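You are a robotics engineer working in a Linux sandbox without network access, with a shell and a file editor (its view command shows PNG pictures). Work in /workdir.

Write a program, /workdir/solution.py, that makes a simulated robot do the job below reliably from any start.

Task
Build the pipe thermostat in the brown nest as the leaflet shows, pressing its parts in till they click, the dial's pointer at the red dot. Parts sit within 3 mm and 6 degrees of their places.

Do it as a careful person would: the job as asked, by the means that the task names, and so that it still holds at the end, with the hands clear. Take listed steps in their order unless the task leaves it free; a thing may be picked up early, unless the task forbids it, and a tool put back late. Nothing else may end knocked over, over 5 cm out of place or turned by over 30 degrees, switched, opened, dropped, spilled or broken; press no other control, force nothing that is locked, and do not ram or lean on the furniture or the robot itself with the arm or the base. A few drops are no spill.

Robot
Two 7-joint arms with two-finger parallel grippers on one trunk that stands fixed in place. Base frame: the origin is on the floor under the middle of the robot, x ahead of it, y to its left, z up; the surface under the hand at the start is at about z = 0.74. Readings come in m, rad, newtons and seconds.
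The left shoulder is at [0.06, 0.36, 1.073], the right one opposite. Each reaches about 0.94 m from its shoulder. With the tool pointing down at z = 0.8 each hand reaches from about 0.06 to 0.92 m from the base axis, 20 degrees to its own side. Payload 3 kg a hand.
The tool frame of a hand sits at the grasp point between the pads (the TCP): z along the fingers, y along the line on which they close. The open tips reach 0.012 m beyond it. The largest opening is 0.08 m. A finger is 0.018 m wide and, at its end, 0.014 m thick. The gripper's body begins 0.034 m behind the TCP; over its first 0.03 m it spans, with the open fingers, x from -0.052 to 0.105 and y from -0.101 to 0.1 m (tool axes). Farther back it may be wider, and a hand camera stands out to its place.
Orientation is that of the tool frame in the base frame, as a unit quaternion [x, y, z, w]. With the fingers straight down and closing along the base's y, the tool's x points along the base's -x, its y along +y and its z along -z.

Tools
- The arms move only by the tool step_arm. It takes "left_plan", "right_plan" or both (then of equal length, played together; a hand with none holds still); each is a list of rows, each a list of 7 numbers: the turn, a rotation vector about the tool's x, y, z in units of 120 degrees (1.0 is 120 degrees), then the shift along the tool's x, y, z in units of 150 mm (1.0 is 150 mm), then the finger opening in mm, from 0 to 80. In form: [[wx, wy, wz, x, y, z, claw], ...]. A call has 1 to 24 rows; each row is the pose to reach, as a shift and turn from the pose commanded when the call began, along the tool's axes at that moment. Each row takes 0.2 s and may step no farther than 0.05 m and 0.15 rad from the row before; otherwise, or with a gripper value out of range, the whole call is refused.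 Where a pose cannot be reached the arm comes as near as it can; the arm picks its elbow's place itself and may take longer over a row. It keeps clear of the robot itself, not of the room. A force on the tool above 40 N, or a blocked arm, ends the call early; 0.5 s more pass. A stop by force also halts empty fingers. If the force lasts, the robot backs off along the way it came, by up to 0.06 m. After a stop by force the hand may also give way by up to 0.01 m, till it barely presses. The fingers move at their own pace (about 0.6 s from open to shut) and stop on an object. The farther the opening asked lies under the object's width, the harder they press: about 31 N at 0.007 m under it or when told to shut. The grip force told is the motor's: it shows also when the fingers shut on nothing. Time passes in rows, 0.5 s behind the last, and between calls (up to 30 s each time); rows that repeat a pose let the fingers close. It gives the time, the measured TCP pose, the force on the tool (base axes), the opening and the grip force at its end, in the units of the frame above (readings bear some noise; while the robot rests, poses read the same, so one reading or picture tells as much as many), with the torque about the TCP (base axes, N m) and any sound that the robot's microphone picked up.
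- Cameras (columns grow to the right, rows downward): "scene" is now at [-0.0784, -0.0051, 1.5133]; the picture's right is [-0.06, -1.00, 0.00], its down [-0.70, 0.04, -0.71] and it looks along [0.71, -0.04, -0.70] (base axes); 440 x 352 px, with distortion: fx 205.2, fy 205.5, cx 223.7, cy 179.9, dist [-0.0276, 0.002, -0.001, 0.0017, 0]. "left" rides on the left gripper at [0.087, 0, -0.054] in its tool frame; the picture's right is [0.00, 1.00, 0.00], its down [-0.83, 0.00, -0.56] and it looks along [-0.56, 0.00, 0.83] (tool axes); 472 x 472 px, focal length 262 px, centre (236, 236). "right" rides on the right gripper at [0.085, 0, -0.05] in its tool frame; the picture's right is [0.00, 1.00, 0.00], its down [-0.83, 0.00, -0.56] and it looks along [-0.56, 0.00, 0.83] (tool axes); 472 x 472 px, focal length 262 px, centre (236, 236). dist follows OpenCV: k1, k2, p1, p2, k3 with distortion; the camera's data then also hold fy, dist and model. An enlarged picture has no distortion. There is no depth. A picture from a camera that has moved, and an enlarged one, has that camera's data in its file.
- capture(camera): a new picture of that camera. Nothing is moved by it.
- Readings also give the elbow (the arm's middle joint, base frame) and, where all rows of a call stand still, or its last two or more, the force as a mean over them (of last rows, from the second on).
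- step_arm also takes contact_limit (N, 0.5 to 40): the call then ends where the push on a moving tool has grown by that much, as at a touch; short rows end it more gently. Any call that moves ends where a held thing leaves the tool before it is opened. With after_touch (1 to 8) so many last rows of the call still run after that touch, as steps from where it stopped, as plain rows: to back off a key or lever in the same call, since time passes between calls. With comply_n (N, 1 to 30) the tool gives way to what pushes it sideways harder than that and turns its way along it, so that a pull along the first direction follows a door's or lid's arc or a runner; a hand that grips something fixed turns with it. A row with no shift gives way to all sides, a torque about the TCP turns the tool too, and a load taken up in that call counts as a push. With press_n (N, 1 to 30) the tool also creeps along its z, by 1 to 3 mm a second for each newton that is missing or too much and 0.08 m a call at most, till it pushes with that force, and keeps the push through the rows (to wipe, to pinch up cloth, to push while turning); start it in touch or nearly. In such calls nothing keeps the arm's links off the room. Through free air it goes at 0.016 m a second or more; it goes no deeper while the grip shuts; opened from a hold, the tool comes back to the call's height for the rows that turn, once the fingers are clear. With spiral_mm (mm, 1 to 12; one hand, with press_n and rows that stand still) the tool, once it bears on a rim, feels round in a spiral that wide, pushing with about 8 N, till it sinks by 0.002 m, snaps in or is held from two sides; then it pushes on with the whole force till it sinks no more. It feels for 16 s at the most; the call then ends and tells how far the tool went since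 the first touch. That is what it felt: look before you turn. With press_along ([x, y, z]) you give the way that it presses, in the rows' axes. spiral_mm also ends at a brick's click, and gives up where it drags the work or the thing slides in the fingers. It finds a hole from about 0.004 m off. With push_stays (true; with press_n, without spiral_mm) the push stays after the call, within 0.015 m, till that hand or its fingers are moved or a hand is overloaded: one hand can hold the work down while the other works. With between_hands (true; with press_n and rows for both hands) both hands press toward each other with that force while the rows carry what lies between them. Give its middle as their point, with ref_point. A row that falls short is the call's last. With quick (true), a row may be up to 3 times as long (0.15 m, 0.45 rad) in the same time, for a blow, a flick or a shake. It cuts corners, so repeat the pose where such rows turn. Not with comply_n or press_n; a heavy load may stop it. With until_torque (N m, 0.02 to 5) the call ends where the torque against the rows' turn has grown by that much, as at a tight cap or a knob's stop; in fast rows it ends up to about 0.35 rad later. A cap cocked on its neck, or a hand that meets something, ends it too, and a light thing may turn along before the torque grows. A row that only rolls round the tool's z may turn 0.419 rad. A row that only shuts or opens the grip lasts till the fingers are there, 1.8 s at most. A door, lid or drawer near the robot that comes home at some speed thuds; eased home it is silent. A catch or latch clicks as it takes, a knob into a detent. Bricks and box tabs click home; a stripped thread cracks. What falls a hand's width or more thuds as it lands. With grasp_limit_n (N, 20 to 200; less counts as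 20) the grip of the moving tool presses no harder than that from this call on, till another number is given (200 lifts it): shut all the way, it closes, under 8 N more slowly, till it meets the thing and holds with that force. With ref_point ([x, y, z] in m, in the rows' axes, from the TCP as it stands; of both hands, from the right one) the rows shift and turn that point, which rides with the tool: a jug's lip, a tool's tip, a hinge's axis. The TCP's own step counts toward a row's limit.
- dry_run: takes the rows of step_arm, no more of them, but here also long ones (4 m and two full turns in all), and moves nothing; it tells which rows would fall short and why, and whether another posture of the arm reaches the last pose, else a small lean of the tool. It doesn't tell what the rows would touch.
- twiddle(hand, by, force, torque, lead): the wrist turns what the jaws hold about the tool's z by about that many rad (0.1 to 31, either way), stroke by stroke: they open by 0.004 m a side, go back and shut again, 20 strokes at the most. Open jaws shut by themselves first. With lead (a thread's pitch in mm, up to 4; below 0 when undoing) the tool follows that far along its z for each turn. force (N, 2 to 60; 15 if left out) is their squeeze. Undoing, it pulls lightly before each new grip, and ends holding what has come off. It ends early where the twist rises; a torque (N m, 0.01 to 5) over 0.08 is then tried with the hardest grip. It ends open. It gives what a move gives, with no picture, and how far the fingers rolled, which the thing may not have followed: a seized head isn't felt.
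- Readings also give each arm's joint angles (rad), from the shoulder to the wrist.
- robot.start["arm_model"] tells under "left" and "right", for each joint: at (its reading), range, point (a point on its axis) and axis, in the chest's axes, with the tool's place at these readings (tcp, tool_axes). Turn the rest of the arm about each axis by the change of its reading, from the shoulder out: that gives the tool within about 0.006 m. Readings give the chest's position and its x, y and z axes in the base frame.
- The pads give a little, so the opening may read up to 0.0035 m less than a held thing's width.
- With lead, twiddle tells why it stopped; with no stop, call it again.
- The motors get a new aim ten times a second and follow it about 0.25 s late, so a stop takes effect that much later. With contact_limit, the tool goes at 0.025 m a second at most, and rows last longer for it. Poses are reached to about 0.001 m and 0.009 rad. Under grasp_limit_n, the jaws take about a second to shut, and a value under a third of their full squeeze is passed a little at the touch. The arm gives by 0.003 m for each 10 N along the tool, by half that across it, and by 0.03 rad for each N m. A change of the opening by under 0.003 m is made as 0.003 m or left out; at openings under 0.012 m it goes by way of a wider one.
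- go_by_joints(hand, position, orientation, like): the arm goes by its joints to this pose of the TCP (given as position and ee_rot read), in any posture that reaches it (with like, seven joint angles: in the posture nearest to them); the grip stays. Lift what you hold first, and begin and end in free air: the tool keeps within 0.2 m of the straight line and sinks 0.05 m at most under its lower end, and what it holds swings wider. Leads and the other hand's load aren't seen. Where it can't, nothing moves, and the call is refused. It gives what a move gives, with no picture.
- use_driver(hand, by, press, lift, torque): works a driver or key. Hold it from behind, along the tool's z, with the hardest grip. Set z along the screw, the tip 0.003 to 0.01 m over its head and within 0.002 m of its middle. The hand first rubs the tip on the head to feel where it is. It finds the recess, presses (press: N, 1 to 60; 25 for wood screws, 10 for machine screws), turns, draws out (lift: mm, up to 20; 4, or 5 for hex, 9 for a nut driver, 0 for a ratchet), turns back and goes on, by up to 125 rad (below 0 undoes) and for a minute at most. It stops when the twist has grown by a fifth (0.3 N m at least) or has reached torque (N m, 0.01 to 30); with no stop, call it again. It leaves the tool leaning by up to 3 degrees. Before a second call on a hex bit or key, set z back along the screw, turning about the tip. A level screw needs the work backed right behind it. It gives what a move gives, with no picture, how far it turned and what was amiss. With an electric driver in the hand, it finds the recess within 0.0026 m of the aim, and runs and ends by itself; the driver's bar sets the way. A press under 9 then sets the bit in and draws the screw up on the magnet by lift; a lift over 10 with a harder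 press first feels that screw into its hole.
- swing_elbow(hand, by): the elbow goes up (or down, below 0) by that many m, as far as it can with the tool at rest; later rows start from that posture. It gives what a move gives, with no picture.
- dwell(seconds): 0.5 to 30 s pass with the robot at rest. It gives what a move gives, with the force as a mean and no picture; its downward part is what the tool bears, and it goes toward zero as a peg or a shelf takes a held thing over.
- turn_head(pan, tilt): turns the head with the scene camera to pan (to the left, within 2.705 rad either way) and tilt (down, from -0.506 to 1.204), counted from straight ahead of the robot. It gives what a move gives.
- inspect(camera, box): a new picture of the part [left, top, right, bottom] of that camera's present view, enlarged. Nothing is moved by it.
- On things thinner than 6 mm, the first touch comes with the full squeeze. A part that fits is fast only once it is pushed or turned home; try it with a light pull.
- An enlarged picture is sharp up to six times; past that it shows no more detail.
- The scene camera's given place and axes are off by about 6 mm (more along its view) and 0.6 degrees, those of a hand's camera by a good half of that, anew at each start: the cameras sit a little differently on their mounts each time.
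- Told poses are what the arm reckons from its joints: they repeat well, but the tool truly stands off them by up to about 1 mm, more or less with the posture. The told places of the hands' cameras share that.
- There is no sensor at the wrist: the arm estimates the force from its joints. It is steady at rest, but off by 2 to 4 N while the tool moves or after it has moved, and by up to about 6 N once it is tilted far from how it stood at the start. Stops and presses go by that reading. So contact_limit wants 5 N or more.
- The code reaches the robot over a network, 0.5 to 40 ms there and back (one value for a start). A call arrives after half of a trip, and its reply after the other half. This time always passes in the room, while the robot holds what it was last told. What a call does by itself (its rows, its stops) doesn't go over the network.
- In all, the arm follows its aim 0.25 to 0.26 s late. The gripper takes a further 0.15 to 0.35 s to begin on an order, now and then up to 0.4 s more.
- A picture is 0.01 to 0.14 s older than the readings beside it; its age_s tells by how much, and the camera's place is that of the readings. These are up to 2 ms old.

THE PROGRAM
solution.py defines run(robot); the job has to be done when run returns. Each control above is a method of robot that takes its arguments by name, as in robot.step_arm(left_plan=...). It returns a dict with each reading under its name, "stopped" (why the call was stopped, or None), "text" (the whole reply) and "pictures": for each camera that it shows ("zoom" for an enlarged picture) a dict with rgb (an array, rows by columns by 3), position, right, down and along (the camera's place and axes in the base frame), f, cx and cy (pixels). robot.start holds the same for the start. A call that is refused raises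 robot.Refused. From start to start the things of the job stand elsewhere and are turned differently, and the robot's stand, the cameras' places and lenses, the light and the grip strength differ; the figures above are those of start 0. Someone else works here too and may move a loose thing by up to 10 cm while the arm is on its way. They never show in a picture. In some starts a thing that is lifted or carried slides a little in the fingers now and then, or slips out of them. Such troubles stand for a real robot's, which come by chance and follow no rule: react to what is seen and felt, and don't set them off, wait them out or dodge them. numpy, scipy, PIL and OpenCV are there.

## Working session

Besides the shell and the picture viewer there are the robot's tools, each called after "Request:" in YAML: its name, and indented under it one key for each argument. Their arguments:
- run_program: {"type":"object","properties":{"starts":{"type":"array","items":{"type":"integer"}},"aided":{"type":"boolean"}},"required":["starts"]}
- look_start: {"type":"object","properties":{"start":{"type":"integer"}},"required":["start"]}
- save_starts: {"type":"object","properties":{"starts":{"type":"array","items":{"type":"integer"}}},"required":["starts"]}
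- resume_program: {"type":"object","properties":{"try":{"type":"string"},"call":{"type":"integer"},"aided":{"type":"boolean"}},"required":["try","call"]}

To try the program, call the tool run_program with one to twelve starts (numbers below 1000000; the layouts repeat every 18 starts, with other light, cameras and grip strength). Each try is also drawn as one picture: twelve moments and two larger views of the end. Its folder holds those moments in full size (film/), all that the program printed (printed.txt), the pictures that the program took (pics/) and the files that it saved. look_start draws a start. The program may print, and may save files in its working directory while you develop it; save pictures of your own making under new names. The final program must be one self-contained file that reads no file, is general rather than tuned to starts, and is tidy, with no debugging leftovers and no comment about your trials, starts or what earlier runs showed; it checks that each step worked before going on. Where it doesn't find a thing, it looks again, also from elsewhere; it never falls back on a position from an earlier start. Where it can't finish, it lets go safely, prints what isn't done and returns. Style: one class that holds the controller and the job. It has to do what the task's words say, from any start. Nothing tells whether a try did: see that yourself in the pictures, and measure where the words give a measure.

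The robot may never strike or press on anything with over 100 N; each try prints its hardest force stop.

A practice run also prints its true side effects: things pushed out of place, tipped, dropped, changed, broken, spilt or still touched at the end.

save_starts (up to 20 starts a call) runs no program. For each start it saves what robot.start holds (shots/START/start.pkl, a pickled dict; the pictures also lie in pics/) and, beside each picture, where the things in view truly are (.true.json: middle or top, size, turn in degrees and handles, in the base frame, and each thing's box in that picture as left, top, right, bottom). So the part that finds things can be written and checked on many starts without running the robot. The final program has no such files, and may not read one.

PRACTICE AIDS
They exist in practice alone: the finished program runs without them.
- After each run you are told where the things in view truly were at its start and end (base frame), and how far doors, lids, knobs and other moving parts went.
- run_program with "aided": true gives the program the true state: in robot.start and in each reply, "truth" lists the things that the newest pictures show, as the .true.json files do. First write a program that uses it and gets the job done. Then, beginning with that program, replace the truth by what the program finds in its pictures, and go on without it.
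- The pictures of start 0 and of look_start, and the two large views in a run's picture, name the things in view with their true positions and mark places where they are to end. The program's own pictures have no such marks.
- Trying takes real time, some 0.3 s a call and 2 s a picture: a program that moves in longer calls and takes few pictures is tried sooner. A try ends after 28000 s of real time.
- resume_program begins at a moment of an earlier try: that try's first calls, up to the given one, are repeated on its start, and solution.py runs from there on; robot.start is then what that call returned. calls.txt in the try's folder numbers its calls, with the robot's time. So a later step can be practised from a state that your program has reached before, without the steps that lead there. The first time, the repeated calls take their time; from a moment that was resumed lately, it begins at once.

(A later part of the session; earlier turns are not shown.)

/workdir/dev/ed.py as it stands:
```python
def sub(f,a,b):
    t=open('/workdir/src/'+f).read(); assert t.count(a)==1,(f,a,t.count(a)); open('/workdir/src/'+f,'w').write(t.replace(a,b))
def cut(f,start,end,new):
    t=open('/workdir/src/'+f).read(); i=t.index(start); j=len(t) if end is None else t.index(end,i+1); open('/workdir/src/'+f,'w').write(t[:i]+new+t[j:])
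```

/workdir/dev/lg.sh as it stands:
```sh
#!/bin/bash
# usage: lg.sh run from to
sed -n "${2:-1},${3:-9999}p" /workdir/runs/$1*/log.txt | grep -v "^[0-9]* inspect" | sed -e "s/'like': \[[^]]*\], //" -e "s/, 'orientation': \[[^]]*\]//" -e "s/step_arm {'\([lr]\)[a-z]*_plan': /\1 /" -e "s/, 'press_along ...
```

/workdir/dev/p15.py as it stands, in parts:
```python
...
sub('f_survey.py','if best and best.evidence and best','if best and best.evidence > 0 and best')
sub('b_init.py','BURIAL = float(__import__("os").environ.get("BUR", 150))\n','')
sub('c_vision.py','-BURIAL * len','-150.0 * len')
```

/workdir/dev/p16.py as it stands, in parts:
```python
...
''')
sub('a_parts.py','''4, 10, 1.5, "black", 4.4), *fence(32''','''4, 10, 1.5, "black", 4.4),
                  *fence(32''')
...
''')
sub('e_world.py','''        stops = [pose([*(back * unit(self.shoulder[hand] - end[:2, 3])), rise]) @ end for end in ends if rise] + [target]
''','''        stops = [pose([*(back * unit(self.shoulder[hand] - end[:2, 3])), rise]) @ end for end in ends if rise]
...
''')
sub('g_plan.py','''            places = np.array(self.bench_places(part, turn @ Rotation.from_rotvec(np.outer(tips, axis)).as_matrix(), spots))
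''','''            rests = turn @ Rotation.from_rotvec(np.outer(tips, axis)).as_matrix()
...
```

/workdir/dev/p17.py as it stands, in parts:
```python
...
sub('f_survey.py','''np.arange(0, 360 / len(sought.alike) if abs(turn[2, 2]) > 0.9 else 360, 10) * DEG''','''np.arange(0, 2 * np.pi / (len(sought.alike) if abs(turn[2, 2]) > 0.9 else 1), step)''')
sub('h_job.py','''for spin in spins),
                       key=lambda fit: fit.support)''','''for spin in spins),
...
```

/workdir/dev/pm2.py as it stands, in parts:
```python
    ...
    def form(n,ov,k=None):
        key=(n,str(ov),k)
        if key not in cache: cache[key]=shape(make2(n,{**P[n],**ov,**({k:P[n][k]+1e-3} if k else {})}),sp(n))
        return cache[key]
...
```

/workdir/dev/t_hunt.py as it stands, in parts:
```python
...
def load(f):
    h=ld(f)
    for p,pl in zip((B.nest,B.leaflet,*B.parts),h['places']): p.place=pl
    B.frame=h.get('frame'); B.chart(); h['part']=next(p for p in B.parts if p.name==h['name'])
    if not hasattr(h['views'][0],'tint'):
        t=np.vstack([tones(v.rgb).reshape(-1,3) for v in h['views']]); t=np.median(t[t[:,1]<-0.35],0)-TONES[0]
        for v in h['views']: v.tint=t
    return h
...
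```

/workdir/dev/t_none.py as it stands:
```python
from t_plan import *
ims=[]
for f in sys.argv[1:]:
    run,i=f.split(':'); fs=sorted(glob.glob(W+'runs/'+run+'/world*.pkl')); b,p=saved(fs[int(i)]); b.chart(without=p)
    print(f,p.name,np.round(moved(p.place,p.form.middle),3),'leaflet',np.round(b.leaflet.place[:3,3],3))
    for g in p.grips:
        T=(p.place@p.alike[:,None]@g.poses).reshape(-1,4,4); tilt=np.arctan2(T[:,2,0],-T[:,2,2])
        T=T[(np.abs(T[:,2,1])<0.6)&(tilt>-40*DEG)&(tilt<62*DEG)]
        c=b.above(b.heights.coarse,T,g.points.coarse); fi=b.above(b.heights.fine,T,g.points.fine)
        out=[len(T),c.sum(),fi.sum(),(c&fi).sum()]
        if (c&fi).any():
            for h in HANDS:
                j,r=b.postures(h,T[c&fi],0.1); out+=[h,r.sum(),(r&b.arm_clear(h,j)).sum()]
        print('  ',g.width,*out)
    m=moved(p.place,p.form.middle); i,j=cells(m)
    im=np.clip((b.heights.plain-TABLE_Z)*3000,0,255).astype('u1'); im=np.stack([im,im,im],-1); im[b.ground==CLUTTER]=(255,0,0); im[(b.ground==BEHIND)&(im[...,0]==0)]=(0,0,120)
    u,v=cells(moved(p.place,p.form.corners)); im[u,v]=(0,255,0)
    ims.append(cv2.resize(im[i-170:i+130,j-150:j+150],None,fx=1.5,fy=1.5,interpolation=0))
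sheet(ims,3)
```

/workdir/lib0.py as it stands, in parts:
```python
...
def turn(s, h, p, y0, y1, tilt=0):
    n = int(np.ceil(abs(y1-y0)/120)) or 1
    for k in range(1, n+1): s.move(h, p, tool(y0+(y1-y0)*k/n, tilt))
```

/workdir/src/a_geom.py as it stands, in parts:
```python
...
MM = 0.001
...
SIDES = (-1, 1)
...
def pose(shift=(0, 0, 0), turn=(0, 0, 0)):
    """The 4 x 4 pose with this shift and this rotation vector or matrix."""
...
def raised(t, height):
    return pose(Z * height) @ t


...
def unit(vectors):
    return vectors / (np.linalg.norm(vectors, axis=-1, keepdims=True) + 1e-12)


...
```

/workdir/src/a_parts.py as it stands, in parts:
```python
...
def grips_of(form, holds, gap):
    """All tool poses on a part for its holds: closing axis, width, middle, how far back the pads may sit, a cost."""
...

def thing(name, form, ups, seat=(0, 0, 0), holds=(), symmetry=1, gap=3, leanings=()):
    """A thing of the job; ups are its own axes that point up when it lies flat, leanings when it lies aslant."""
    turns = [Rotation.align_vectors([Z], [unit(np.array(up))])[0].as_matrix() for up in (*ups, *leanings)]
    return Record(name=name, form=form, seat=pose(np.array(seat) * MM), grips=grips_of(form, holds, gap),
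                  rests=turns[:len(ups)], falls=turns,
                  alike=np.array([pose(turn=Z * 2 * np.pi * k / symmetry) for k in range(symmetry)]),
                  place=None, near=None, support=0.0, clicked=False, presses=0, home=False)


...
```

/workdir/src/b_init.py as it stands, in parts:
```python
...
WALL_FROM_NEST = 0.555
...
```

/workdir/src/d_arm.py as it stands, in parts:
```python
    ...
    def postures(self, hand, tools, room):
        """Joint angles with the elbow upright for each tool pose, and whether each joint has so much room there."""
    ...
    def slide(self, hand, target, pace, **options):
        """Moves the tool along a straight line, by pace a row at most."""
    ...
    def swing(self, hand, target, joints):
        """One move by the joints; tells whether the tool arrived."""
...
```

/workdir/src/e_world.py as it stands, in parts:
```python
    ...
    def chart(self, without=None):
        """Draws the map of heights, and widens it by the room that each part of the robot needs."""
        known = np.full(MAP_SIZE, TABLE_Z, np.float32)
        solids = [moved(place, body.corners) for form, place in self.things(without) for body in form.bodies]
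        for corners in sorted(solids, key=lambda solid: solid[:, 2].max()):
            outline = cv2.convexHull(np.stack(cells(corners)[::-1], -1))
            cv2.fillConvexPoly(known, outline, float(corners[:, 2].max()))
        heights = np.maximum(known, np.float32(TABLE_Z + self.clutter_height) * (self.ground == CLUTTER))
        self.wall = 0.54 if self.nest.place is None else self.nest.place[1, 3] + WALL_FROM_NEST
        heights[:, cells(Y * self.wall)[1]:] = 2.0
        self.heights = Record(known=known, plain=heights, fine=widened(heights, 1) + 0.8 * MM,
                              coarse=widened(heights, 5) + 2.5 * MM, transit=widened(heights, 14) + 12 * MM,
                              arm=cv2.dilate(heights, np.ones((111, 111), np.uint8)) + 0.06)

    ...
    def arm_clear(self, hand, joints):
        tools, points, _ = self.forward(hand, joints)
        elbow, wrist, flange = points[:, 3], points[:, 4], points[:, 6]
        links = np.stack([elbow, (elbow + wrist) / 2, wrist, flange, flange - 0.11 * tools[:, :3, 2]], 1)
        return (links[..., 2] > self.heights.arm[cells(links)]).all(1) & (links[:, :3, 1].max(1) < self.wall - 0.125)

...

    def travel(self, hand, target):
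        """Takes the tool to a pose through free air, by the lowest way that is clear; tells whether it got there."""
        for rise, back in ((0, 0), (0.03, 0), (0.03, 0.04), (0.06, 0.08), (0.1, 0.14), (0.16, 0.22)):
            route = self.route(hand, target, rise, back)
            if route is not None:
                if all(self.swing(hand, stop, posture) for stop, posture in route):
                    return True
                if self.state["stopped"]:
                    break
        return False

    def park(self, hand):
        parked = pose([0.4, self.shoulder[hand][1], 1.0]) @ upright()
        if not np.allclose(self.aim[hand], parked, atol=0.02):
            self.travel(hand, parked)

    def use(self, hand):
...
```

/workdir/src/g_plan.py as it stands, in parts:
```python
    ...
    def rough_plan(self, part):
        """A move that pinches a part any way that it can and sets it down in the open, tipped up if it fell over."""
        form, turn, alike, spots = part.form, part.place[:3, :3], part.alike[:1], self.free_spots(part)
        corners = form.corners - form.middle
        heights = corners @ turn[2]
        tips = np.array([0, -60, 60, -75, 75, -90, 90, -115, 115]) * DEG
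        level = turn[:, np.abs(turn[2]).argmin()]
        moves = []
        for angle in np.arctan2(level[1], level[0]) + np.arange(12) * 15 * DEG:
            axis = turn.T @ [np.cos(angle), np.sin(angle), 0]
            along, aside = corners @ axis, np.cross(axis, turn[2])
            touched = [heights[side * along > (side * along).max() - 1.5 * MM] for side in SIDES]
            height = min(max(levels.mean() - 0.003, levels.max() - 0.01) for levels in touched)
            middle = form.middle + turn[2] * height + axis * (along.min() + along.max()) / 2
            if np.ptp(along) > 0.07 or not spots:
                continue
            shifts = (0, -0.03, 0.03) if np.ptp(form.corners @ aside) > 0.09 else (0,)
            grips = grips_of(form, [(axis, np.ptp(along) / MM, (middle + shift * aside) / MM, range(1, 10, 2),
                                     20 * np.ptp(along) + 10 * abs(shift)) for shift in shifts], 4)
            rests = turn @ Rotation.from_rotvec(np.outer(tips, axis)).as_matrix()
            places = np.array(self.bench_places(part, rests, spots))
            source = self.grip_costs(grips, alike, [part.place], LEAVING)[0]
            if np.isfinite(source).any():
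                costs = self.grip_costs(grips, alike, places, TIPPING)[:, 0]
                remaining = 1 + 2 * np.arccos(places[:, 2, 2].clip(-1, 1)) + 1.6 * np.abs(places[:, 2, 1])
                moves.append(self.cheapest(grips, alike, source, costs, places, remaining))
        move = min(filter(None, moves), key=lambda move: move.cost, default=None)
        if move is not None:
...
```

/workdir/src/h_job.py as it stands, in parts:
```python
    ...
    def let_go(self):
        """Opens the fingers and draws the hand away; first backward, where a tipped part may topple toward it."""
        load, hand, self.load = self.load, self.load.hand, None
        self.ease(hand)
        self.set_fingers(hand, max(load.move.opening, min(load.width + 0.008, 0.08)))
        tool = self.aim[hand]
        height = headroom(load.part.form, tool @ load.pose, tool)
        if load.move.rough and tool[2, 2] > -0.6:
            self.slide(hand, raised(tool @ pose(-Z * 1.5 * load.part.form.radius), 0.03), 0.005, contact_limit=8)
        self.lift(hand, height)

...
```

```bash
cd /workdir; python dev/sumr.py 032 | sed -e 's/ok([^)]*)/ok/g' -e 's/ \[[^]]*\] 0\.0[0-9]* [123] e/ e/g' | cut -c1-1500
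```

```text
_start100 survey |bas l45/-0S INJECT:near@54 TRAVEL@74 HUNT<055 base shell e1479 s0.83 n828 [0.845 0.053 0.753] up [-0.01 -0.23  0.97] 65s> survey |bas NONE TRAVEL@97 HUNT<068 base shell e741 s0.67 n555 [0.845 0.053 0.752] up [-0.   -0.23  0.97] 34s> survey |bas NONE TRAVEL@121 HUNT<081 base shell e628 s0.63 n553 [0.845 0.053 0.752] up [-0.   -0.23  0.97] 17s> survey |bas NONE TRAVEL@145 HUNT<094 base shell e1053 s0.91 n555 [0.845 0.053 0.753] up [ 0.   -0.22  0.97] 22s> survey |bas NONE TRAVEL@169 HUNT<107 base shell e1071 s0.90 n554 [0.845 0.053 0.753] up [-0.   -0.22  0.98] 27s> survey |bas NONE TRAVEL@193 HUNT<120 base shell e1038 s0.88 n555 [0.845 0.053 0.753] up [-0.   -0.22  0.97] 28s> survey |bas NONE TRAVEL@217 HUNT<133 base shell e-0 26s> TRAVEL@230 HUNT<140 base shell e512 s0.57 n751 [0.842 0.055 0.756] up [ 0.07 -0.24  0.97] 40s> survey |bas NONE TRAVEL@249 HUNT<152 base shell e1014 s0.90 n554 [0.845 0.053 0.753] up [-0.   -0.23  0.97] 21s> survey |bas NONE TRAVEL@273 HUNT<165 base shell e772 s0.78 n491 [0.845 0.053 0.751] up [-0.   -0.22  0.98] 42s> survey |bas NONE TRAVEL@297 HUNT<178 base shell e1020 s0.88 n555 [0.845 0.052 0.753] up [-0.   -0.23  0.97] 58s> survey |bas NONE TRAVEL@321 HUNT<191 base shell e868 s0.80 n555 [0.845 0.053 0.754] up [ 0.   -0.23  0.97] 56s> survey |bas NONE TRAVEL@345 HUNT<204 base shell e966 s0.90 n555 [0.845 0.053 0.752] up [-0.01 -0.22  0.97] 46s> survey |bas NONE TRAVEL@369 HUNT<217 base shell e733 s0.71 n554 [0.845 0.053 0.753] 

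_start101 survey |bas l45/10S ok s0.87 |swi l40/-35 |swi l40/0S INJECT:hover@117 TRAVEL@136 HUNT<096 switch e719 s0.74 n1356 [0.77  0.01  0.777] up [0.01 0.   1.  ] 39s> survey |swi l40/-10S ADJUST ok s0.93 |ter l30/-0 |ter r30/-35 LOOK0.02@189 survey |ter l22/-0 |ter r30/-35 |ter r18/0S INJECT:low@255 HUNT<196 terminal block e542 s0.95 n902 [ 0.77  -0.052  0.769] up [ 0.8 -0.   0.6] 23s> survey |ter r30/43S LOAD0.87[-1, 0, 2, 0, 0, 0]@289 ok s0.98 |pil r37/0 |pil l12/-30 |pil r12/0S DROP@371 survey |pil l12/-35 |pil r12/-0S INJECT:near@417 survey |pil l37/0 |pil l12/-30 |pil r12/0S ok s0.99 |gro r20/-10S INJECT:low@526 HUNT<392 grommet e217 s0.89 n154 [ 0.771 -0.069  0.771] up [-0.    0.01  1.  ] 76s> survey |gro r20/10S ADJUST ok s0.94 |cov r52/-0S INJECT:near@586 TRAVEL@608 HUNT<435 cover e512 s0.93 n776 [ 0.808 -0.043  0.775] up [ 0.24 -0.3   0.92] 56s> survey |cov r52/-11S ok s0.92 |dia r31/-10S INJECT:near@666 HUNT<489 dial e110 s0.63 n420 [0.7   0.007 0.748] up [-0.   -0.01 -1.  ] 73s> survey |dia l32/-21R TRAVEL@732 HUNT<519 dial e212 s0.80 n488 [ 0.594 -0.001  0.756] up [-0.99 -0.11  0.  ] 46s> survey |dia l31/55S ok s0.96/17.6° s0.96/0.5° |dia l31/0S ADJUST s0.88/0.4° s0.88/0.1° 

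_start102 survey |bas l45/10S TRAVEL@53 INJECT:near@56 HUNT<056 base shell e1131 s0.79 n619 [ 0.77  -0.019  0.76 ] up [ 0.   -0.01  1.  ] 65s> survey |bas r45/-10S ok s0.89 |swi l44/-10 |swi l40/-35 |swi l40/0S INJECT:low@181 TRAVEL@201 HUNT<146 switch e763 s0.73 n1342 [0.77  0.009 0.778] up [-0.   -0.01  1.  ] 35s> survey |swi l40/-10S ADJUST ok s0.87 |ter l30/-35 |ter r18/0S p7 ok s0.97 |pil r12/-20 LOAD0.37[0, 0, 0, 0, 0, 0]@305 |pil l12/-30 |pil r12/0S ok s0.98 |gro r20/-10S ok s0.72 |cov r52/0S ok s0.97 |dia r31/-10S INJECT:hover@467 TRAVEL@486 HUNT<339 dial e403 s0.86 n580 [0.77  0.011 0.797] up [-0. -0.  1.] 239s> survey |dia l31/-10S ADJUST ok s0.94/1.9° s0.93/0.1° 

_start103 survey |bas l45/10S DROP@59 TRAVEL@60 HUNT<051 base shell e1367 s0.79 n826 [0.779 0.009 0.764] up [ 0.   -0.03  1.  ] 73s> survey |bas l45/-10S ok s0.68 |swi r44/10 |swi r40/55 |swi l40/0S ok s0.89 |ter l30/-0 |ter r30/-35 |ter r18/0S INJECT:low@263 HUNT<198 terminal block e497 s0.93 n809 [ 0.772 -0.049  0.771] up [ 0.93 -0.17  0.33] 41s> survey |ter r30/-16 DROP@306 TRAVEL@307 survey |ter l30/-35 |ter r18/-0S ok s0.98 |pil r12/20 |pil r12/-30 |pil r12/0S ok s0.98 |gro r20/-10S ok s0.74 |cov r52/0S ok s0.97 |dia r31/-10S INJECT:near@556 TRAVEL@573 HUNT<391 dial e238 s0.86 n367 [0.784 0.03  0.795] up [-0.01 -0.01  1.  ] 165s> survey |dia l31/-9S ok s0.90/-1.2° s0.89/-0.1° 

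_start104 survey |bas l45/10S ok s0.79 |swi l44/-0 |swi l40/-35 |swi l40/-0S INJECT:low@142 HUNT<116 switch e887 s0.88 n1382 [0.768 0.06  0.779] up [0.06 0.23 0.97] 29s> survey |swi l40/-13S ok s0.88 |ter r30/-35 |ter l18/0S ok s0.98 |pil l37/0 |pil l12/-30 |pil l12/0S INJECT:low@327 TRAVEL@345 HUNT<247 pilot light e150 s0.98 n201 [0.77  0.025 0.774] up [-0. -0.  1.] 22s> survey |pil l12/0S ADJUST ok s0.90 |gro r20/-10S INJECT:near@399 TRAVEL@418 HUNT<293 grommet e-24 13s> TRAVEL@477 HUNT<329 grommet e9 s0.40 n110 [ 0.767 -0.02   0.768] up [ 0.02  0.03 -1.  ] 36s> TRAVEL@492 survey |gro r21/54R TRAVEL@546 HUNT<354 grommet e9 s0.30 n135 [ 0.77  -0.02   0.768] up [-0.06  0.05  1.  ] 46s> TRAVEL@602 HUNT<387 grommet e-0 47s> TRAVEL@617 SURVEY ['grommet'] 

_start105 survey |bas l45/0S ok s0.89 |swi l44/-0 |swi l40/-35 |swi l40/-0S p7 ok s0.83 |ter l30/-35 |ter l18/-0S p7 ok s0.97 |pil r37/-15 |pil l12/-30 |pil l12/0S TRAVEL@293 INJECT:near@296 HUNT<221 pilot light e256 s0.97 n410 [0.759 0.077 0.769] up [-0.79 -0.53  0.3 ] 20s> survey |pil NONE HUNT<235 pilot light e237 s0.93 n385 [0.759 0.077 0.77 ] up [-0.94 -0.15  0.3 ] 23s> survey |pil NONE HUNT<249 pilot light e183 s0.84 n379 [0.759 0.077 0.769] up [ 0.52 -0.79  0.31] 19s> survey |pil NONE HUNT<263 pilot light e49 s0.54 n359 [0.759 0.076 0.768] up [-0.96 -0.04  0.29] 9s> survey |pil NONE HUNT<277 pilot light e247 s0.91 n445 [0.759 0.076 0.769] up [-0.06  0.95  0.31] 24s> survey |pil NONE HUNT<291 pilot light e233 s0.92 n396 [0.759 0.076 0.769] up [ 0.88 -0.36  0.3 ] 13s> survey |pil NONE HUNT<305 pilot light e155 s0.80 n356 [0.759 0.077 0.769] up [ 0.38 -0.87  0.31] 14s> survey |pil NONE HUNT<319 pilot light e199 s0.89 n363 [0.759 0.077 0.769] up [-0.87  0.38  0.3 ] 31s> survey |pil NONE HUNT<333 pilot light e248 s0.93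 n434 [0.759 0.077 0.769] up [0.7  0.64 0.31] 38s> survey |pil NONE HUNT<347 pilot light e174 s0.82 n390 [0.759 0.077 0.768] up [-0.22 -0.93  0.3 ] 35s> survey |pil NONE HUNT<361 pilot light e111 s0.70 n377 [0.759 0.077 0.768] up [-0.62  0.73  0.31] 34s> survey |pil NONE HUNT<375 pilot light e258 s0.96 n425 [0.759 0.077 0.769] up [0.74 0.6  0.3 ] 22s> survey |pil NONE HUNT<389 pilot light e167 s0.79 n387 [0.759 0.077 0.769] up [-0.95 -0.03  0.3 ] 24s> survey |

_start106 survey |bas l45/10 TRAVEL@60 |bas l45/0 |bas l45/30S REFUSED@123 ok s0.84 |swi l44/-0 |swi l40/-35 |swi l40/10S ok s0.92 |ter l30/-0 |ter r30/-35 LOOK0.02@256 survey |ter l18/-0 LOOK0.11@270 |ter l22/0 |ter r30/-35 |ter l18/20S ok s1.00 |pil l12/-30 |pil l12/-20S TRAVEL@392 INJECT:near@394 TRAVEL@412 HUNT<282 pilot light e38 s0.87 n57 [0.818 0.024 0.774] up [-0.06  0.07  1.  ] 4s> survey |pil l12/-16S |pil l12/-15S ADJUST |pil l12/-17S |pil l12/20S ADJUST P30 ok NOCLICK(0.5 2.1 1.2 120.1°) s0.96 |pil l12/25S ADJUST ok s1.00 |gro l20/0 LOAD1.0[-3, 0, 2, 0, 0, 0]@500 |gro r20/35S TRAVEL@523 REFUSED@524 REFUSED@526 REFUSED@528 INJECT:near@532 TRAVEL@546 HUNT<368 grommet e168 s0.71 n118 [ 0.82  -0.02   0.768] up [-0.01 -0.   -1.  ] 69s> survey |gro r20/55R |gro NONE TRAVEL@586 HUNT<385 grommet e163 s0.54 n117 [ 0.82  -0.02   0.769] up [-0.    0.01  1.  ] 66s> survey |gro r20/-35S ADJUST ok s0.81 |cov r52/-20 |cov l52/25S REFUSED@669 INJECT:low@674 TRAVEL@690 HUNT<449 cover e111 s0.96 n244 [0.819 0.035 0.775] up [0.   0.01 1.  ] 13s> survey |cov l52/-25S ADJUST ok s0.94 |dia r31/-25S INJECT:low@746 TRAVEL@764 HUNT<492 dial e226 s0.86 n338 [0.82  0.061 0.796] up [-0. -0.  1.] 50s> survey |dia l31/10S ADJUST ok s0.91/-0.5° s0.91/-0.1° 

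_start107 survey |bas l45/-10S INJECT:near@57 HUNT<057 base shell e1509 s0.76 n897 [ 0.778 -0.043  0.765] up [-0.   -0.02  1.  ] 72s> survey |bas r45/-0S ok s0.89 |swi r40/-35 LOAD0.98[0, 0, 3, 0, -3, 0]@135 |swi l40/0S INJECT:low@159 TRAVEL@179 HUNT<129 switch e627 s0.71 n1416 [0.769 0.01  0.78 ] up [0.06 0.24 0.97] 42s> survey |swi l40/14S ok s0.86 |ter l22/0 DROP@235 TRAVEL@236 survey |ter l22/0 |ter r30/-35 |ter r18/0S INJECT:hover@303 HUNT<232 terminal block e597 s0.98 n927 [ 0.77  -0.048  0.767] up [-0. -0.  1.] 28s> survey |ter r18/-0S ADJUST ok s0.98 |pil r12/-30 SLID[2, 0, 0, 0, -5, 0]@365 LOAD0.85[1, 0, 1, 0, 5, 0]@371 |pil r12/0S ok s0.99 |gro r20/-10S INJECT:low@431 HUNT<319 grommet e151 s0.64 n134 [ 0.771 -0.071  0.769] up [-0.02  0.07  1.  ] 59s> survey |gro r20/-21S ADJUST ok s0.73 |cov r52/-0S ok s0.97 |dia r31/-10S INJECT:hover@530 HUNT<389 dial e250 s0.78 n455 [0.572 0.09  0.756] up [-0.97  0.23 -0.02] 148s> survey |dia l31/46R survey |dia l31/-10S ok s0.92/1.3° s0.92/0.1° 

2_start98 survey |bas l45/10S INJECT:low@52 HUNT<055 base shell e1540 s0.85 n625 [ 0.77  -0.022  0.759] up [ 0.   -0.02  1.  ] 48s> survey |bas r45/10S ok s0.83 |swi l44/-0 LOOK0.02@117 survey |swi l40/-35 |swi l40/-0S ok s0.84 |ter l30/-20 LOAD0.51[0, 0, 0, 0, 3, 0]@197 |ter r30/-35 |ter r18/0S INJECT:near@242 survey |ter NONE survey |ter NONE survey |ter NONE survey |ter NONE survey |ter NONE survey |ter NONE survey |ter NONE survey |ter NONE survey |ter NONE survey |ter NONE survey |ter NONE survey |ter NONE survey |ter NONE 

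2_start99 survey |ter l30/-25 DROP@61 TRAVEL@62 |bas l45/0S DROP@76 TRAVEL@77 HUNT<070 base shell e1411 s0.75 n806 [0.732 0.23  0.762] up [-0.23  0.12  0.97] 33s> survey |bas l45/-3S ok s0.88 |swi l44/20 DROP@158 survey |swi l44/25 |swi r40/-35 |swi l40/-0S INJECT:low@227 HUNT<174 switch e911 s0.91 n1150 [0.77  0.209 0.776] up [0. 0. 1.] 27s> survey |swi l40/-0S ADJUST ok s0.92 |ter r18/-20 |ter l18/-35 REFUSED@300 REFUSED@302 REFUSED@304 REFUSED@307 REFUSED@310 REFUSED@313 TRAVEL@314 |ter r18/-35 LOAD0.35[1, 0, 1, 0, 0, 0]@327 SLID[5, 0, 9, 0, 7, 1]@328 |ter r18/55 |ter l18/0S LOAD0.3[0, 0, 1, 0, 0, 0]@371 p7 ok s0.97 |pil l12/-30 DROP@413 TRAVEL@414 survey |pil r12/-30 |pil l12/0S INJECT:hover@461 HUNT<338 pilot light e103 s0.74 n207 [0.77  0.175 0.772] up [ 0.01  0.   -1.  ] 35s> survey |pil l12/-25R survey |pil l12/-30 |pil l12/-0S ok s0.95 |gro l20/10S ok s0.95 |cov l52/10S INJECT:near@625 HUNT<453 cover e217 s0.77 n628 [0.647 0.278 0.753] up [ 0.01 -0.01 -1.  ] 23s> survey |cov l52/-30R DROP@665 TRAVEL@666 HUNT<483 cover e331 s0.91 n706 [ 0.617 -0.06   0.754] up [ 0.01 -0.   -1.  ] 30s> survey |cov l52/-30R TRAVEL@711 SURVEY ['cover'] TRAVEL@764 
```

```bash
cd /workdir/dev; python t_none.py 032_start100:1 032_start105:-1 032_start98:-1; W=175 ./lg.sh 032_start99 690 790 | grep -v "^## rec \(dial\|grommet\)" | cut -c1-175 | head -90
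```

```text
032_start100:1 base shell [0.845 0.053 0.753] leaflet [ 0.937 -0.039  0.741]
   0.0454 48 0 48 0
032_start105:-1 pilot light [0.759 0.077 0.769] leaflet [0.913 0.082 0.742]
   0.012 1608 1230 0 0
   0.0366 2560 1760 0 0
032_start98:-1 terminal block [ 0.931 -0.047  0.75 ] leaflet [ 0.954 -0.011  0.745]
   0.03 336 0 0 0
   0.018000000000000002 392 124 348 124 left 0 0 right 0 0
   0.022 0 0 0 0
## hunt483 cover [ 0.617 -0.062  0.75 ] 0.026 3 e331 s0.91 n706 [ 0.617 -0.06   0.754] up [ 0.01 -0.   -1.  ] 30s
## survey True []
## plan cover left w52 tilt -30 yaw -106 ROUGH {direct: True}
484 r go [0.4, -0.36, 1.0]} -> t966.1 [400, -360, 1000.5] F[1.6, -1.4, -1.2] w13.9 g0 
485 l 5 [0, 0, 0, 0, 0, 0, 60.1]} -> t968.2 [399.9, 359.9, 1000.0] F[1.2, -1.8, 0.7] w60.3 g0 
486 l go [0.617, -0.058, 0.812]} -> t971.4 [617.2, -58.1, 812.3] F[-1.0, -0.4, 0.3] w60.3 g0 
## fit487_81 look_again cover s0.96 n250 [0.24, 0.49, 0.5, 0.41, -0.05, 0.16]
488 l 3 [0, 0.4, -0.2, 7.7, 0.1, 12.3, 60.1]} -> t972.6 [617.9, -58.2, 797.6] F[0.2, -0.2, 0.0] w60.3 g0 
489 l 9 [0, 0, 0, 17.5, 0, 30.3, 60.1], contact_limit: 8} -> t974.9 [617.5, -57.6, 762.8] F[1.4, -0.9, 0.3] w60.3 g0 
490 l 5 [0, 0, 0, 0, 0, 0, 0.0]} -> t976.6 [617.6, -57.6, 762.9] F[1.5, -0.9, 0.4] w52.1 g38 
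491 l 7 [0, 0, 0, -25.0, 0, -43.3, 0.0]} -> t978.5 [617.4, -57.8, 812.7] F[-1.0, -0.3, -0.6] w52.1 g38 
## dest [0.628 0.369 0.791]
492 l go [0.617, -0.057, 0.842]} -> t979.8 [617.6, -57.1, 842.6] F[0.6, -1.8, -0.8] w52.1 g38 
493 l go [0.629, 0.365, 0.875]} -> t984.8 [628.6, 364.2, 875.5] F[-0.6, -1.4, 2.7] w52.1 g38 
494 l go [0.629, 0.365, 0.845]} -> t985.6 [629.3, 364.8, 845.1] F[-0.7, -2.0, 3.5] w52.1 g38 
495 l 11 [0, 0, 0, -41.8, 0, 3.9, 0.0], contact_limit: 8} -> t988.4 [629.1, 364.7, 803.5] F[-1.0, -0.9, 2.2] w52.1 g38 
496 l 5 [0, 0, 0, -9.0, 0, 0.8, 0.0], contact_limit: 6} -> t989.9 [629.6, 364.7, 794.5] F[-1.1, -1.4, 3.8] w52.1 g38 
497 l go [0.63, 0.365, 0.794]} -> t990.6 [629.5, 364.6, 794.5] F[-1.6, -1.3, 3.9] w52.1 g38 
498 l 5 [0, 0, 0, 0, 0, 0, 60.1]} -> t992.3 [629.5, 364.6, 794.5] F[-1.1, -1.3, 3.0] w60.1 g0 
499 l 21 [0, 0, 0, 29.9, 0.1, -97.7, 60.1], contact_limit: 8} -> t997.0 [605.8, 456.5, 833.4] F[0.1, -1.7, 1.5] w60.1 g0 
500 l 12 [0, 0, 0, 87.8, 0, -8.0, 60.1]} -> t999.9 [606.2, 456.1, 921.3] F[-0.2, -1.0, 1.3] w60.1 g0 
## TRAVEL FAILED left [690, 300, 1030, 0, -175.01, -0.0]
## TRAVEL FAILED left [400, 360, 1000, 0, 180.01, 0.0]
501 r go [0.69, 0, 1.03]} -> t1003.6 [690.7, 0, 1030.0] F[0.7, -1.9, -1.0] w13.9 g0 
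502 capture {camera: right}  taken
## strays [] near [0.631 0.357 0.797]
504 r go [0.4, -0.36, 1.0]} -> t1007.3 [400.3, -360.1, 1000.3] F[2.3, -1.1, -1.0] w13.9 g0 
## TRAVEL FAILED left [750.84, 184.76, 912.14, 0, 172.01, 0.0]
## TRAVEL FAILED left [765.28, 165.94, 912.14, -105.63, 137.66, 7.39]
## TRAVEL FAILED left [765.28, 203.58, 912.14, 105.63, 137.66, -7.39]
## TRAVEL FAILED left [755.4, 172.24, 912.14, -58.98, 162.05, 4.12]
## TRAVEL FAILED left [755.4, 197.28, 912.14, 58.98, 162.05, -4.12]
## TRAVEL FAILED left [780.07, 167.89, 912.14, -152.16, 87.85, 10.64]
## TRAVEL FAILED left [780.07, 201.63, 912.14, 152.16, 87.85, -10.64]
## TRAVEL FAILED left [400, 360, 1000, 0, 180.01, 0.0]
505 r go [0.69, -0.3, 1.03]} -> t1010.6 [690.2, -299.7, 1030.3] F[-0.2, -1.2, -1.4] w13.9 g0 
506 capture {camera: right}  taken
## rec cover [ 0.696 -0.458  0.75 ] 0.076 0.22
## rec cover [ 0.691 -0.368  0.75 ] 0.073 0.09
509 r go [0.4, -0.36, 1.0]} -> t1014.3 [399.7, -359.9, 999.7] F[1.2, -1.8, 0.1] w13.9 g0 
## TRAVEL FAILED left [660, 340, 980, 30.4, -172.42, 1.33]
## TRAVEL FAILED left [740, 140, 1040, 0, -175.01, -0.0]
## TRAVEL FAILED left [620, 0, 940, 0, -175.01, -0.0]
## TRAVEL FAILED left [400, 360, 1000, 0, 180.01, 0.0]
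510 r go [0.74, -0.16, 1.04]} -> t1018.0 [740.4, -159.7, 1040.0] F[1.2, -2.0, -1.5] w13.9 g0 
511 capture {camera: right}  taken
## rec cover [ 0.692 -0.367  0.75 ] 0.072 0.15
## rec cover [ 0.73  -0.435  0.75 ] 0.039 0.57
## TRAVEL FAILED left [400, 360, 1000, 0, 180.01, 0.0]
514 r go [0.66, -0.42, 1.0]} -> t1021.2 [660.3, -419.7, 1000.2] F[0.1, -0.7, -2.1] w13.9 g0 
515 capture {camera: right}  taken
## rec cover [ 0.692 -0.368  0.75 ] 0.073 0.22
## rec cover [ 0.697 -0.457  0.75 ] 0.076 0.10
## rec cover [ 0.955 -0.597  0.75 ] 0.051 0.38
## rec cover [ 0.682 -0.638  0.75 ] 0.064 0.12
## strays [] near [0.631 0.357 0.797]
520 r go [0.4, -0.36, 1.0]} -> t1025.8 [399.9, -360.5, 999.8] F[2.3, -0.4, -1.5] w13.9 g0 
## TRAVEL FAILED left [750.84, 184.76, 912.14, 0, 172.01, 0.0]
## TRAVEL FAILED left [765.28, 165.94, 912.14, -105.63, 137.66, 7.39]
## TRAVEL FAILED left [765.28, 203.58, 912.14, 105.63, 137.66, -7.39]
## TRAVEL FAILED left [755.4, 172.24, 912.14, -58.98, 162.05, 4.12]
## TRAVEL FAILED left [755.4, 197.28, 912.14, 58.98, 162.05, -4.12]
## TRAVEL FAILED left [780.07, 167.89, 912.14, -152.16, 87.85, 10.64]
## TRAVEL FAILED left [780.07, 201.63, 912.14, 152.16, 87.85, -10.64]
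## survey False [cover]
## TRAVEL FAILED left [400, 360, 1000, 0, 180.01, 0.0]
```

View /workdir/view/m.png

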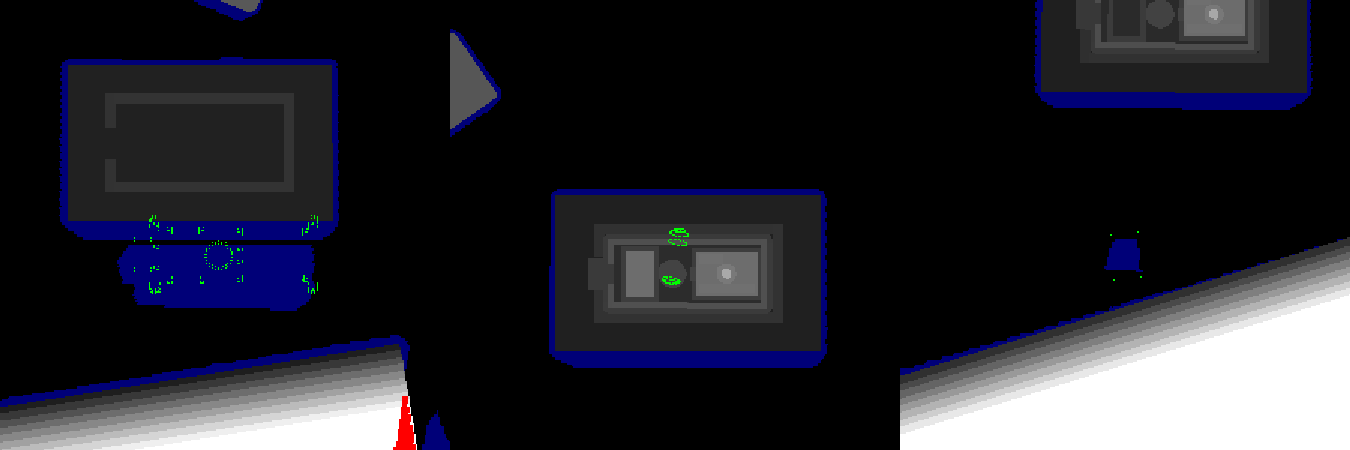

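```bash
cd /workdir/dev; cat > p18.py <<'EOF'
from ed import *
cut('e_world.py','    def travel(self','    def park(self','''    def travel(self, hand, target):
        """Takes the tool to a pose through free air, by the lowest way that is clear; tells whether it got there."""
        for _ in range(4):
            for rise, back in WAYS:
                route = self.route(hand, target, rise, back)
                if route is not None and all(self.swing(hand, stop, posture) for stop, posture in route):
                    return True
                if route is not None and self.state["stopped"]:
                    return False
            if self.route(hand, self.aim[hand], 0, 0) is not None:
                break
            inward = 0.05 * unit(OPEN_AIR - self.aim[hand][:2, 3])  # no way leads on from so cramped a place
            self.slide(hand, pose([*inward, 0.03]) @ self.aim[hand], 0.005, contact_limit=8)
        return False

''')
sub('b_init.py','''WALL_FROM_NEST''','''WAYS = [(0, 0), (0.03, 0), (0.03, 0.04), (0.06, 0.08), (0.1, 0.14), (0.16, 0.22)]  # how far up and back a hand may go
OPEN_AIR = np.array([0.5, 0.0])
WALL_FROM_NEST''')
sub('h_job.py','''            self.slide(hand, raised(tool @ pose(-Z * 1.5 * load.part.form.radius), 0.03), 0.005, contact_limit=8)
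''','''            retreats = np.array([raised(tool @ pose(-Z * k * load.part.form.radius), 0.03) for k in (1.5, 1, 0.5)])
            joints, reachable = self.postures(hand, retreats, room=0.03)
            for retreat in retreats[reachable & self.arm_clear(hand, joints)][:1]:
                self.slide(hand, retreat, 0.005, contact_limit=8)
''')
sub('g_plan.py','''            shifts = (0, -0.03, 0.03) if np.ptp(form.corners @ aside) > 0.09 else (0,)
''','''            overhang = min(np.ptp(corners @ aside) / 2 - 0.004, 0.03)
            shifts = (0, -overhang, overhang) if overhang > 0.7 * min(np.ptp(along), 0.04) else (0,)
''')
EOF
python p18.py; ls ../runs/032_start105/world* | tail -3; python t_rough2.py 032_start105:221 032_start105:235 030_start76:249 030_start81:328 027_start49:204; grep -n "ROUGH" -A14 ../runs/032_start10[46]/log.txt | grep -v inspect | sed -e "s/'like': \[[^]]*\], //" -e "s/, 'orientation': \[[^]]*\]//" | cut -c22-200 | head -40
```

```text
../runs/032_start105/world361.pkl
../runs/032_start105/world375.pkl
../runs/032_start105/world389.pkl
032_start105:221 NONE 7s
032_start105:235 NONE 6s
030_start76:249 right w58 -20/91 > -20/91 up [-0.  -0.6  0.8] tcp [ 0.633 -0.203  0.769] in part [ 0.003 -0.001  0.016] True 9s
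030_start81:328 left w59 -4/82 > -4/-68 up [ 0.11 -0.42  0.9 ] tcp [0.619 0.028 0.77 ] in part [0.03  0.001 0.012] True 11s
027_start49:204 right w52 -35/100 > 80/100 up [0.91 0.   0.42] tcp [ 0.634 -0.382  0.8  ] in part [ 0.012 -0.    -0.003] True 13s
log.txt:523:## plan grommet right w21 tilt 54 yaw -89 ROUGH {'direct': True}
log.txt-524-331 step_arm {'right_plan': '5 rows last [0.0, 0.0, 0.0, 0.0, 0.0, 0.0, 28.5]'} -> t643.9 [400.0, -360.4, 1000.4] F[1.4, 0.1, 0.1] w28.1 g0 
log.txt-525-332 go_by_joints {'hand': 'right', 'position': [0.767, -0.03, 0.824]} -> t647.2 [766.8, -29.8, 823.6] F[0.5, -2.4, 1.8] w28.1 g0 
log.txt-527-## fit333_55 look_again grommet s0.81 n38 [-0.44, 1.35, 0.05, -0.01, 0.01, -1.29]
log.txt-528-334 step_arm {'right_plan': '4 rows last [-1.0, -0.0, 0.8, -11.3, -0.6, 9.9, 28.5]'} -> t648.7 [766.5, -28.6, 809.1] F[1.8, -1.5, 1.7] w28.1 g0 
log.txt-529-335 step_arm {'right_plan': '9 rows last [0.0, -0.0, -0.0, -28.3, 0.0, 20.7, 28.5]', 'contact_limit': 8} -> t651.0 [766.2, -28.4, 773.4] F[2.2, -2.1, 1.2] w28.1 g0 
log.txt-530-336 step_arm {'right_plan': '5 rows last [0.0, 0.0, 0.0, 0.0, 0.0, 0.0, 0.0]'} -> t653.0 [766.2, -28.4, 773.4] F[2.3, -2.0, 1.3] w0.0 g31 
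log.txt-531-337 step_arm {'right_plan': '5 rows last [0.0, 0.0, 0.0, 0.0, 0.0, 0.0, 28.5]'} -> t654.9 [766.2, -28.4, 773.4] F[2.2, -1.9, 1.1] w28.1 g0 
log.txt-532-338 step_arm {'right_plan': '7 rows last [0.0, 0.0, 0.0, 40.4, 0.0, -29.5, 28.5]'} -> t656.8 [766.3, -28.7, 823.6] F[1.2, -1.4, -0.8] w28.1 g0 
log.txt-533-339 go_by_joints {'hand': 'right', 'position': [0.69, 0.0, 1.03]} -> t659.1 [690.5, 0.2, 1029.9] F[-1.0, 0.9, -0.8] w28.1 g0 
log.txt-534-340 step_arm {'right_plan': '5 rows last [0.0, 0.0, 0.0, 0.0, 0.0, 0.0, 14.0]'} -> t660.9 [690.4, 0.2, 1030.0] F[-1.2, 0.7, -0.6] w13.9 g0 
log.txt-535-341 capture {'camera': 'right'}  taken
log.txt-537-343 go_by_joints {'hand': 'right', 'position': [0.69, -0.3, 1.03]} -> t663.0 [690.0, -300.7, 1030.0] F[-0.2, 0.7, -0.8] w13.9 g0 

log.txt:571:## plan grommet right w20 tilt 55 yaw -90 ROUGH {'direct': True}
log.txt-572-369 step_arm {'right_plan': '5 rows last [0.0, 0.0, 0.0, 0.0, 0.0, 0.0, 28.1]'} -> t718.9 [805.0, -32.2, 906.8] F[0.0, 0.4, -0.4] w28.1 g0 
log.txt-573-370 go_by_joints {'hand': 'right', 'position': [0.82, -0.03, 0.825]} -> t721.7 [820.1, -29.8, 824.7] F[0.8, 1.0, -1.0] w28.1 g0 
log.txt-575-## fit371_77 look_again grommet s0.77 n32 [0.36, -1.21, 0.61, -0.04, -0.0, 0.29]
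log.txt-576-## rec grommet [ 0.82  -0.02   0.768] 0.015 0.91
log.txt-577-## plan grommet NONE {'direct': True}
log.txt-578-372 go_by_joints {'hand': 'right', 'position': [0.69, 0.0, 1.03]} -> t730.7 [690.1, -0.1, 1030.0] F[-1.5, -0.1, -0.1] w28.1 g0 
log.txt-579-373 step_arm {'right_plan': '5 rows last [0.0, 0.0, 0.0, 0.0, 0.0, 0.0, 14.0]'} -> t732.6 [690.1, -0.1, 1030.0] F[-1.4, -0.1, -0.2] w13.9 g0 
log.txt-580-374 capture {'camera': 'right'}  taken
log.txt-582-376 go_by_joints {'hand': 'right', 'position': [0.69, -0.3, 1.03]} -> t734.6 [689.2, -301.1, 1030.7] F[0.9, 1.2, -0.2] w13.9 g0 
log.txt-583-377 capture {'camera': 'right'}  taken
log.txt-585-## rec grommet [ 0.796 -0.626  0.75 ] 0.048 0.45
```

```bash
cd /workdir/dev; cat > p19.py <<'EOF'
from ed import *
sub('a_parts.py','''def thing(name''','''def pinches(form, up, axis):
    """Holds along a level axis on a shape that lies any way: at its middle and, if it is long, near its ends."""
    frame = np.c_[axis, np.cross(axis, up), up]
    along, sideways, heights = (form.points @ frame).T
    width, overhang = np.ptp(along), min(np.ptp(sideways) / 2 - 0.004, 0.03)
    holds = []
    for shift in (0, -overhang, overhang) if overhang > 0.7 * min(width, 0.04) else (0,):
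        station = sideways.min() + np.ptp(sideways) / 2 + shift
        near = np.abs(sideways - station) < 0.009
        touched = [heights[near & (side * along > (side * along[near]).max() - 1.5 * MM)] for side in SIDES]
        height = min(max(levels.mean() - 0.003, levels.max() - 0.01) for levels in touched)
        middle = frame @ [along.min() + width / 2, station, height]
        holds.append((axis, width / MM, middle / MM, range(1, 10, 2), 20 * width + 10 * abs(shift)))
    return holds


def thing(name''')
sub('g_plan.py','''        corners = form.corners - form.middle
        heights = corners @ turn[2]
''','')
cut('g_plan.py','            along, aside = corners','            rests = turn @','''            if np.ptp(form.corners @ axis) > 0.07 or not spots:
                continue
            grips = grips_of(form, pinches(form, turn[2], axis), 4)
''')
EOF
python p19.py; sed -n '/def rough_plan/,/def leaving/p' ../src/g_plan.py; python t_rough2.py 032_start105:221 032_start105:235 030_start76:249 030_start81:328 027_start49:204; for d in ../runs/03[12]*; do grep -B3 ROUGH $d/log.txt >/dev/null && python - "$d" <<'EOF'
import sys,re,glob
d=sys.argv[1]; n=0
for l in open(d+'/log.txt'):
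    if l[0].isdigit(): n=int(l.split()[0])
    if 'ROUGH' in l: print(d[8:]+':%03d'%n,l[8:60].strip())
EOF
done
```

```text
    def rough_plan(self, part):
        """A move that pinches a part any way that it can and sets it down in the open, tipped up if it fell over."""
        form, turn, alike, spots = part.form, part.place[:3, :3], part.alike[:1], self.free_spots(part)
        tips = np.array([0, -60, 60, -75, 75, -90, 90, -115, 115]) * DEG
        level = turn[:, np.abs(turn[2]).argmin()]
        moves = []
        for angle in np.arctan2(level[1], level[0]) + np.arange(12) * 15 * DEG:
            axis = turn.T @ [np.cos(angle), np.sin(angle), 0]
            if np.ptp(form.corners @ axis) > 0.07 or not spots:
                continue
            grips = grips_of(form, pinches(form, turn[2], axis), 4)
            rests = turn @ Rotation.from_rotvec(np.outer(tips, axis)).as_matrix()
            places = np.array(self.bench_places(part, rests, spots))
            source = self.grip_costs(grips, alike, [part.place], LEAVING)[0]
            if np.isfinite(source).any():
                costs = self.grip_costs(grips, alike, places, TIPPING)[:, 0]
                remaining = 1 + 2 * np.arccos(places[:, 2, 2].clip(-1, 1)) + 1.6 * np.abs(places[:, 2, 1])
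                moves.append(self.cheapest(grips, alike, source, costs, places, remaining))
        move = min(filter(None, moves), key=lambda move: move.cost, default=None)
        if move is not None:
            move.rough = True
        return move

    def leaving(self, place, loose):
032_start105:221 right w12 -27/-10 > 48/-10 up [0.04 0.03 1.  ] tcp [ 0.594 -0.25   0.781] in part [-0.004 -0.002  0.041] True 26s
032_start105:235 right w13 -37/-13 > 38/-13 up [ 0.05 -0.04  1.  ] tcp [0.592 0.06  0.782] in part [-0.003 -0.001  0.042] True 25s
030_start76:249 right w58 -20/91 > -20/91 up [-0.  -0.6  0.8] tcp [ 0.633 -0.203  0.769] in part [ 0.003 -0.001  0.016] True 9s
030_start81:328 left w59 -4/82 > -4/-68 up [ 0.11 -0.42  0.9 ] tcp [0.62  0.028 0.772] in part [0.03  0.    0.013] True 12s
027_start49:204 right w52 -35/100 > 80/100 up [0.91 0.   0.42] tcp [ 0.634 -0.382  0.801] in part [ 0.012 -0.    -0.002] True 14s
031_start85:387 dial right w32 tilt -20 yaw -157 ROUGH {'direct': Tr
031_start85:421 dial right w31 tilt 45 yaw 113 ROUGH {'direct': True
031_start85:424 dial right w34 tilt 45 yaw 128 ROUGH {'direct': True
031_start85:427 dial right w31 tilt 45 yaw 113 ROUGH {'direct': True
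031_start85:430 dial right w31 tilt 45 yaw 113 ROUGH {'direct': True
031_start95:238 grommet left w20 tilt -30 yaw -91 ROUGH {'direct': T
032_start101:489 dial left w32 tilt -21 yaw 10 ROUGH {'direct': True}
032_start104:330 grommet right w21 tilt 54 yaw -89 ROUGH {'direct': T
032_start106:368 grommet right w20 tilt 55 yaw -90 ROUGH {'direct': T
032_start107:389 dial left w31 tilt 46 yaw -154 ROUGH {'direct': True
032_start99:338 pilot light left w12 tilt -25 yaw 32 ROUGH {'direct'
032_start99:453 cover left w52 tilt -30 yaw -99 ROUGH {'direct': Tru
032_start99:483 cover left w52 tilt -30 yaw -106 ROUGH {'direct': Tr
```

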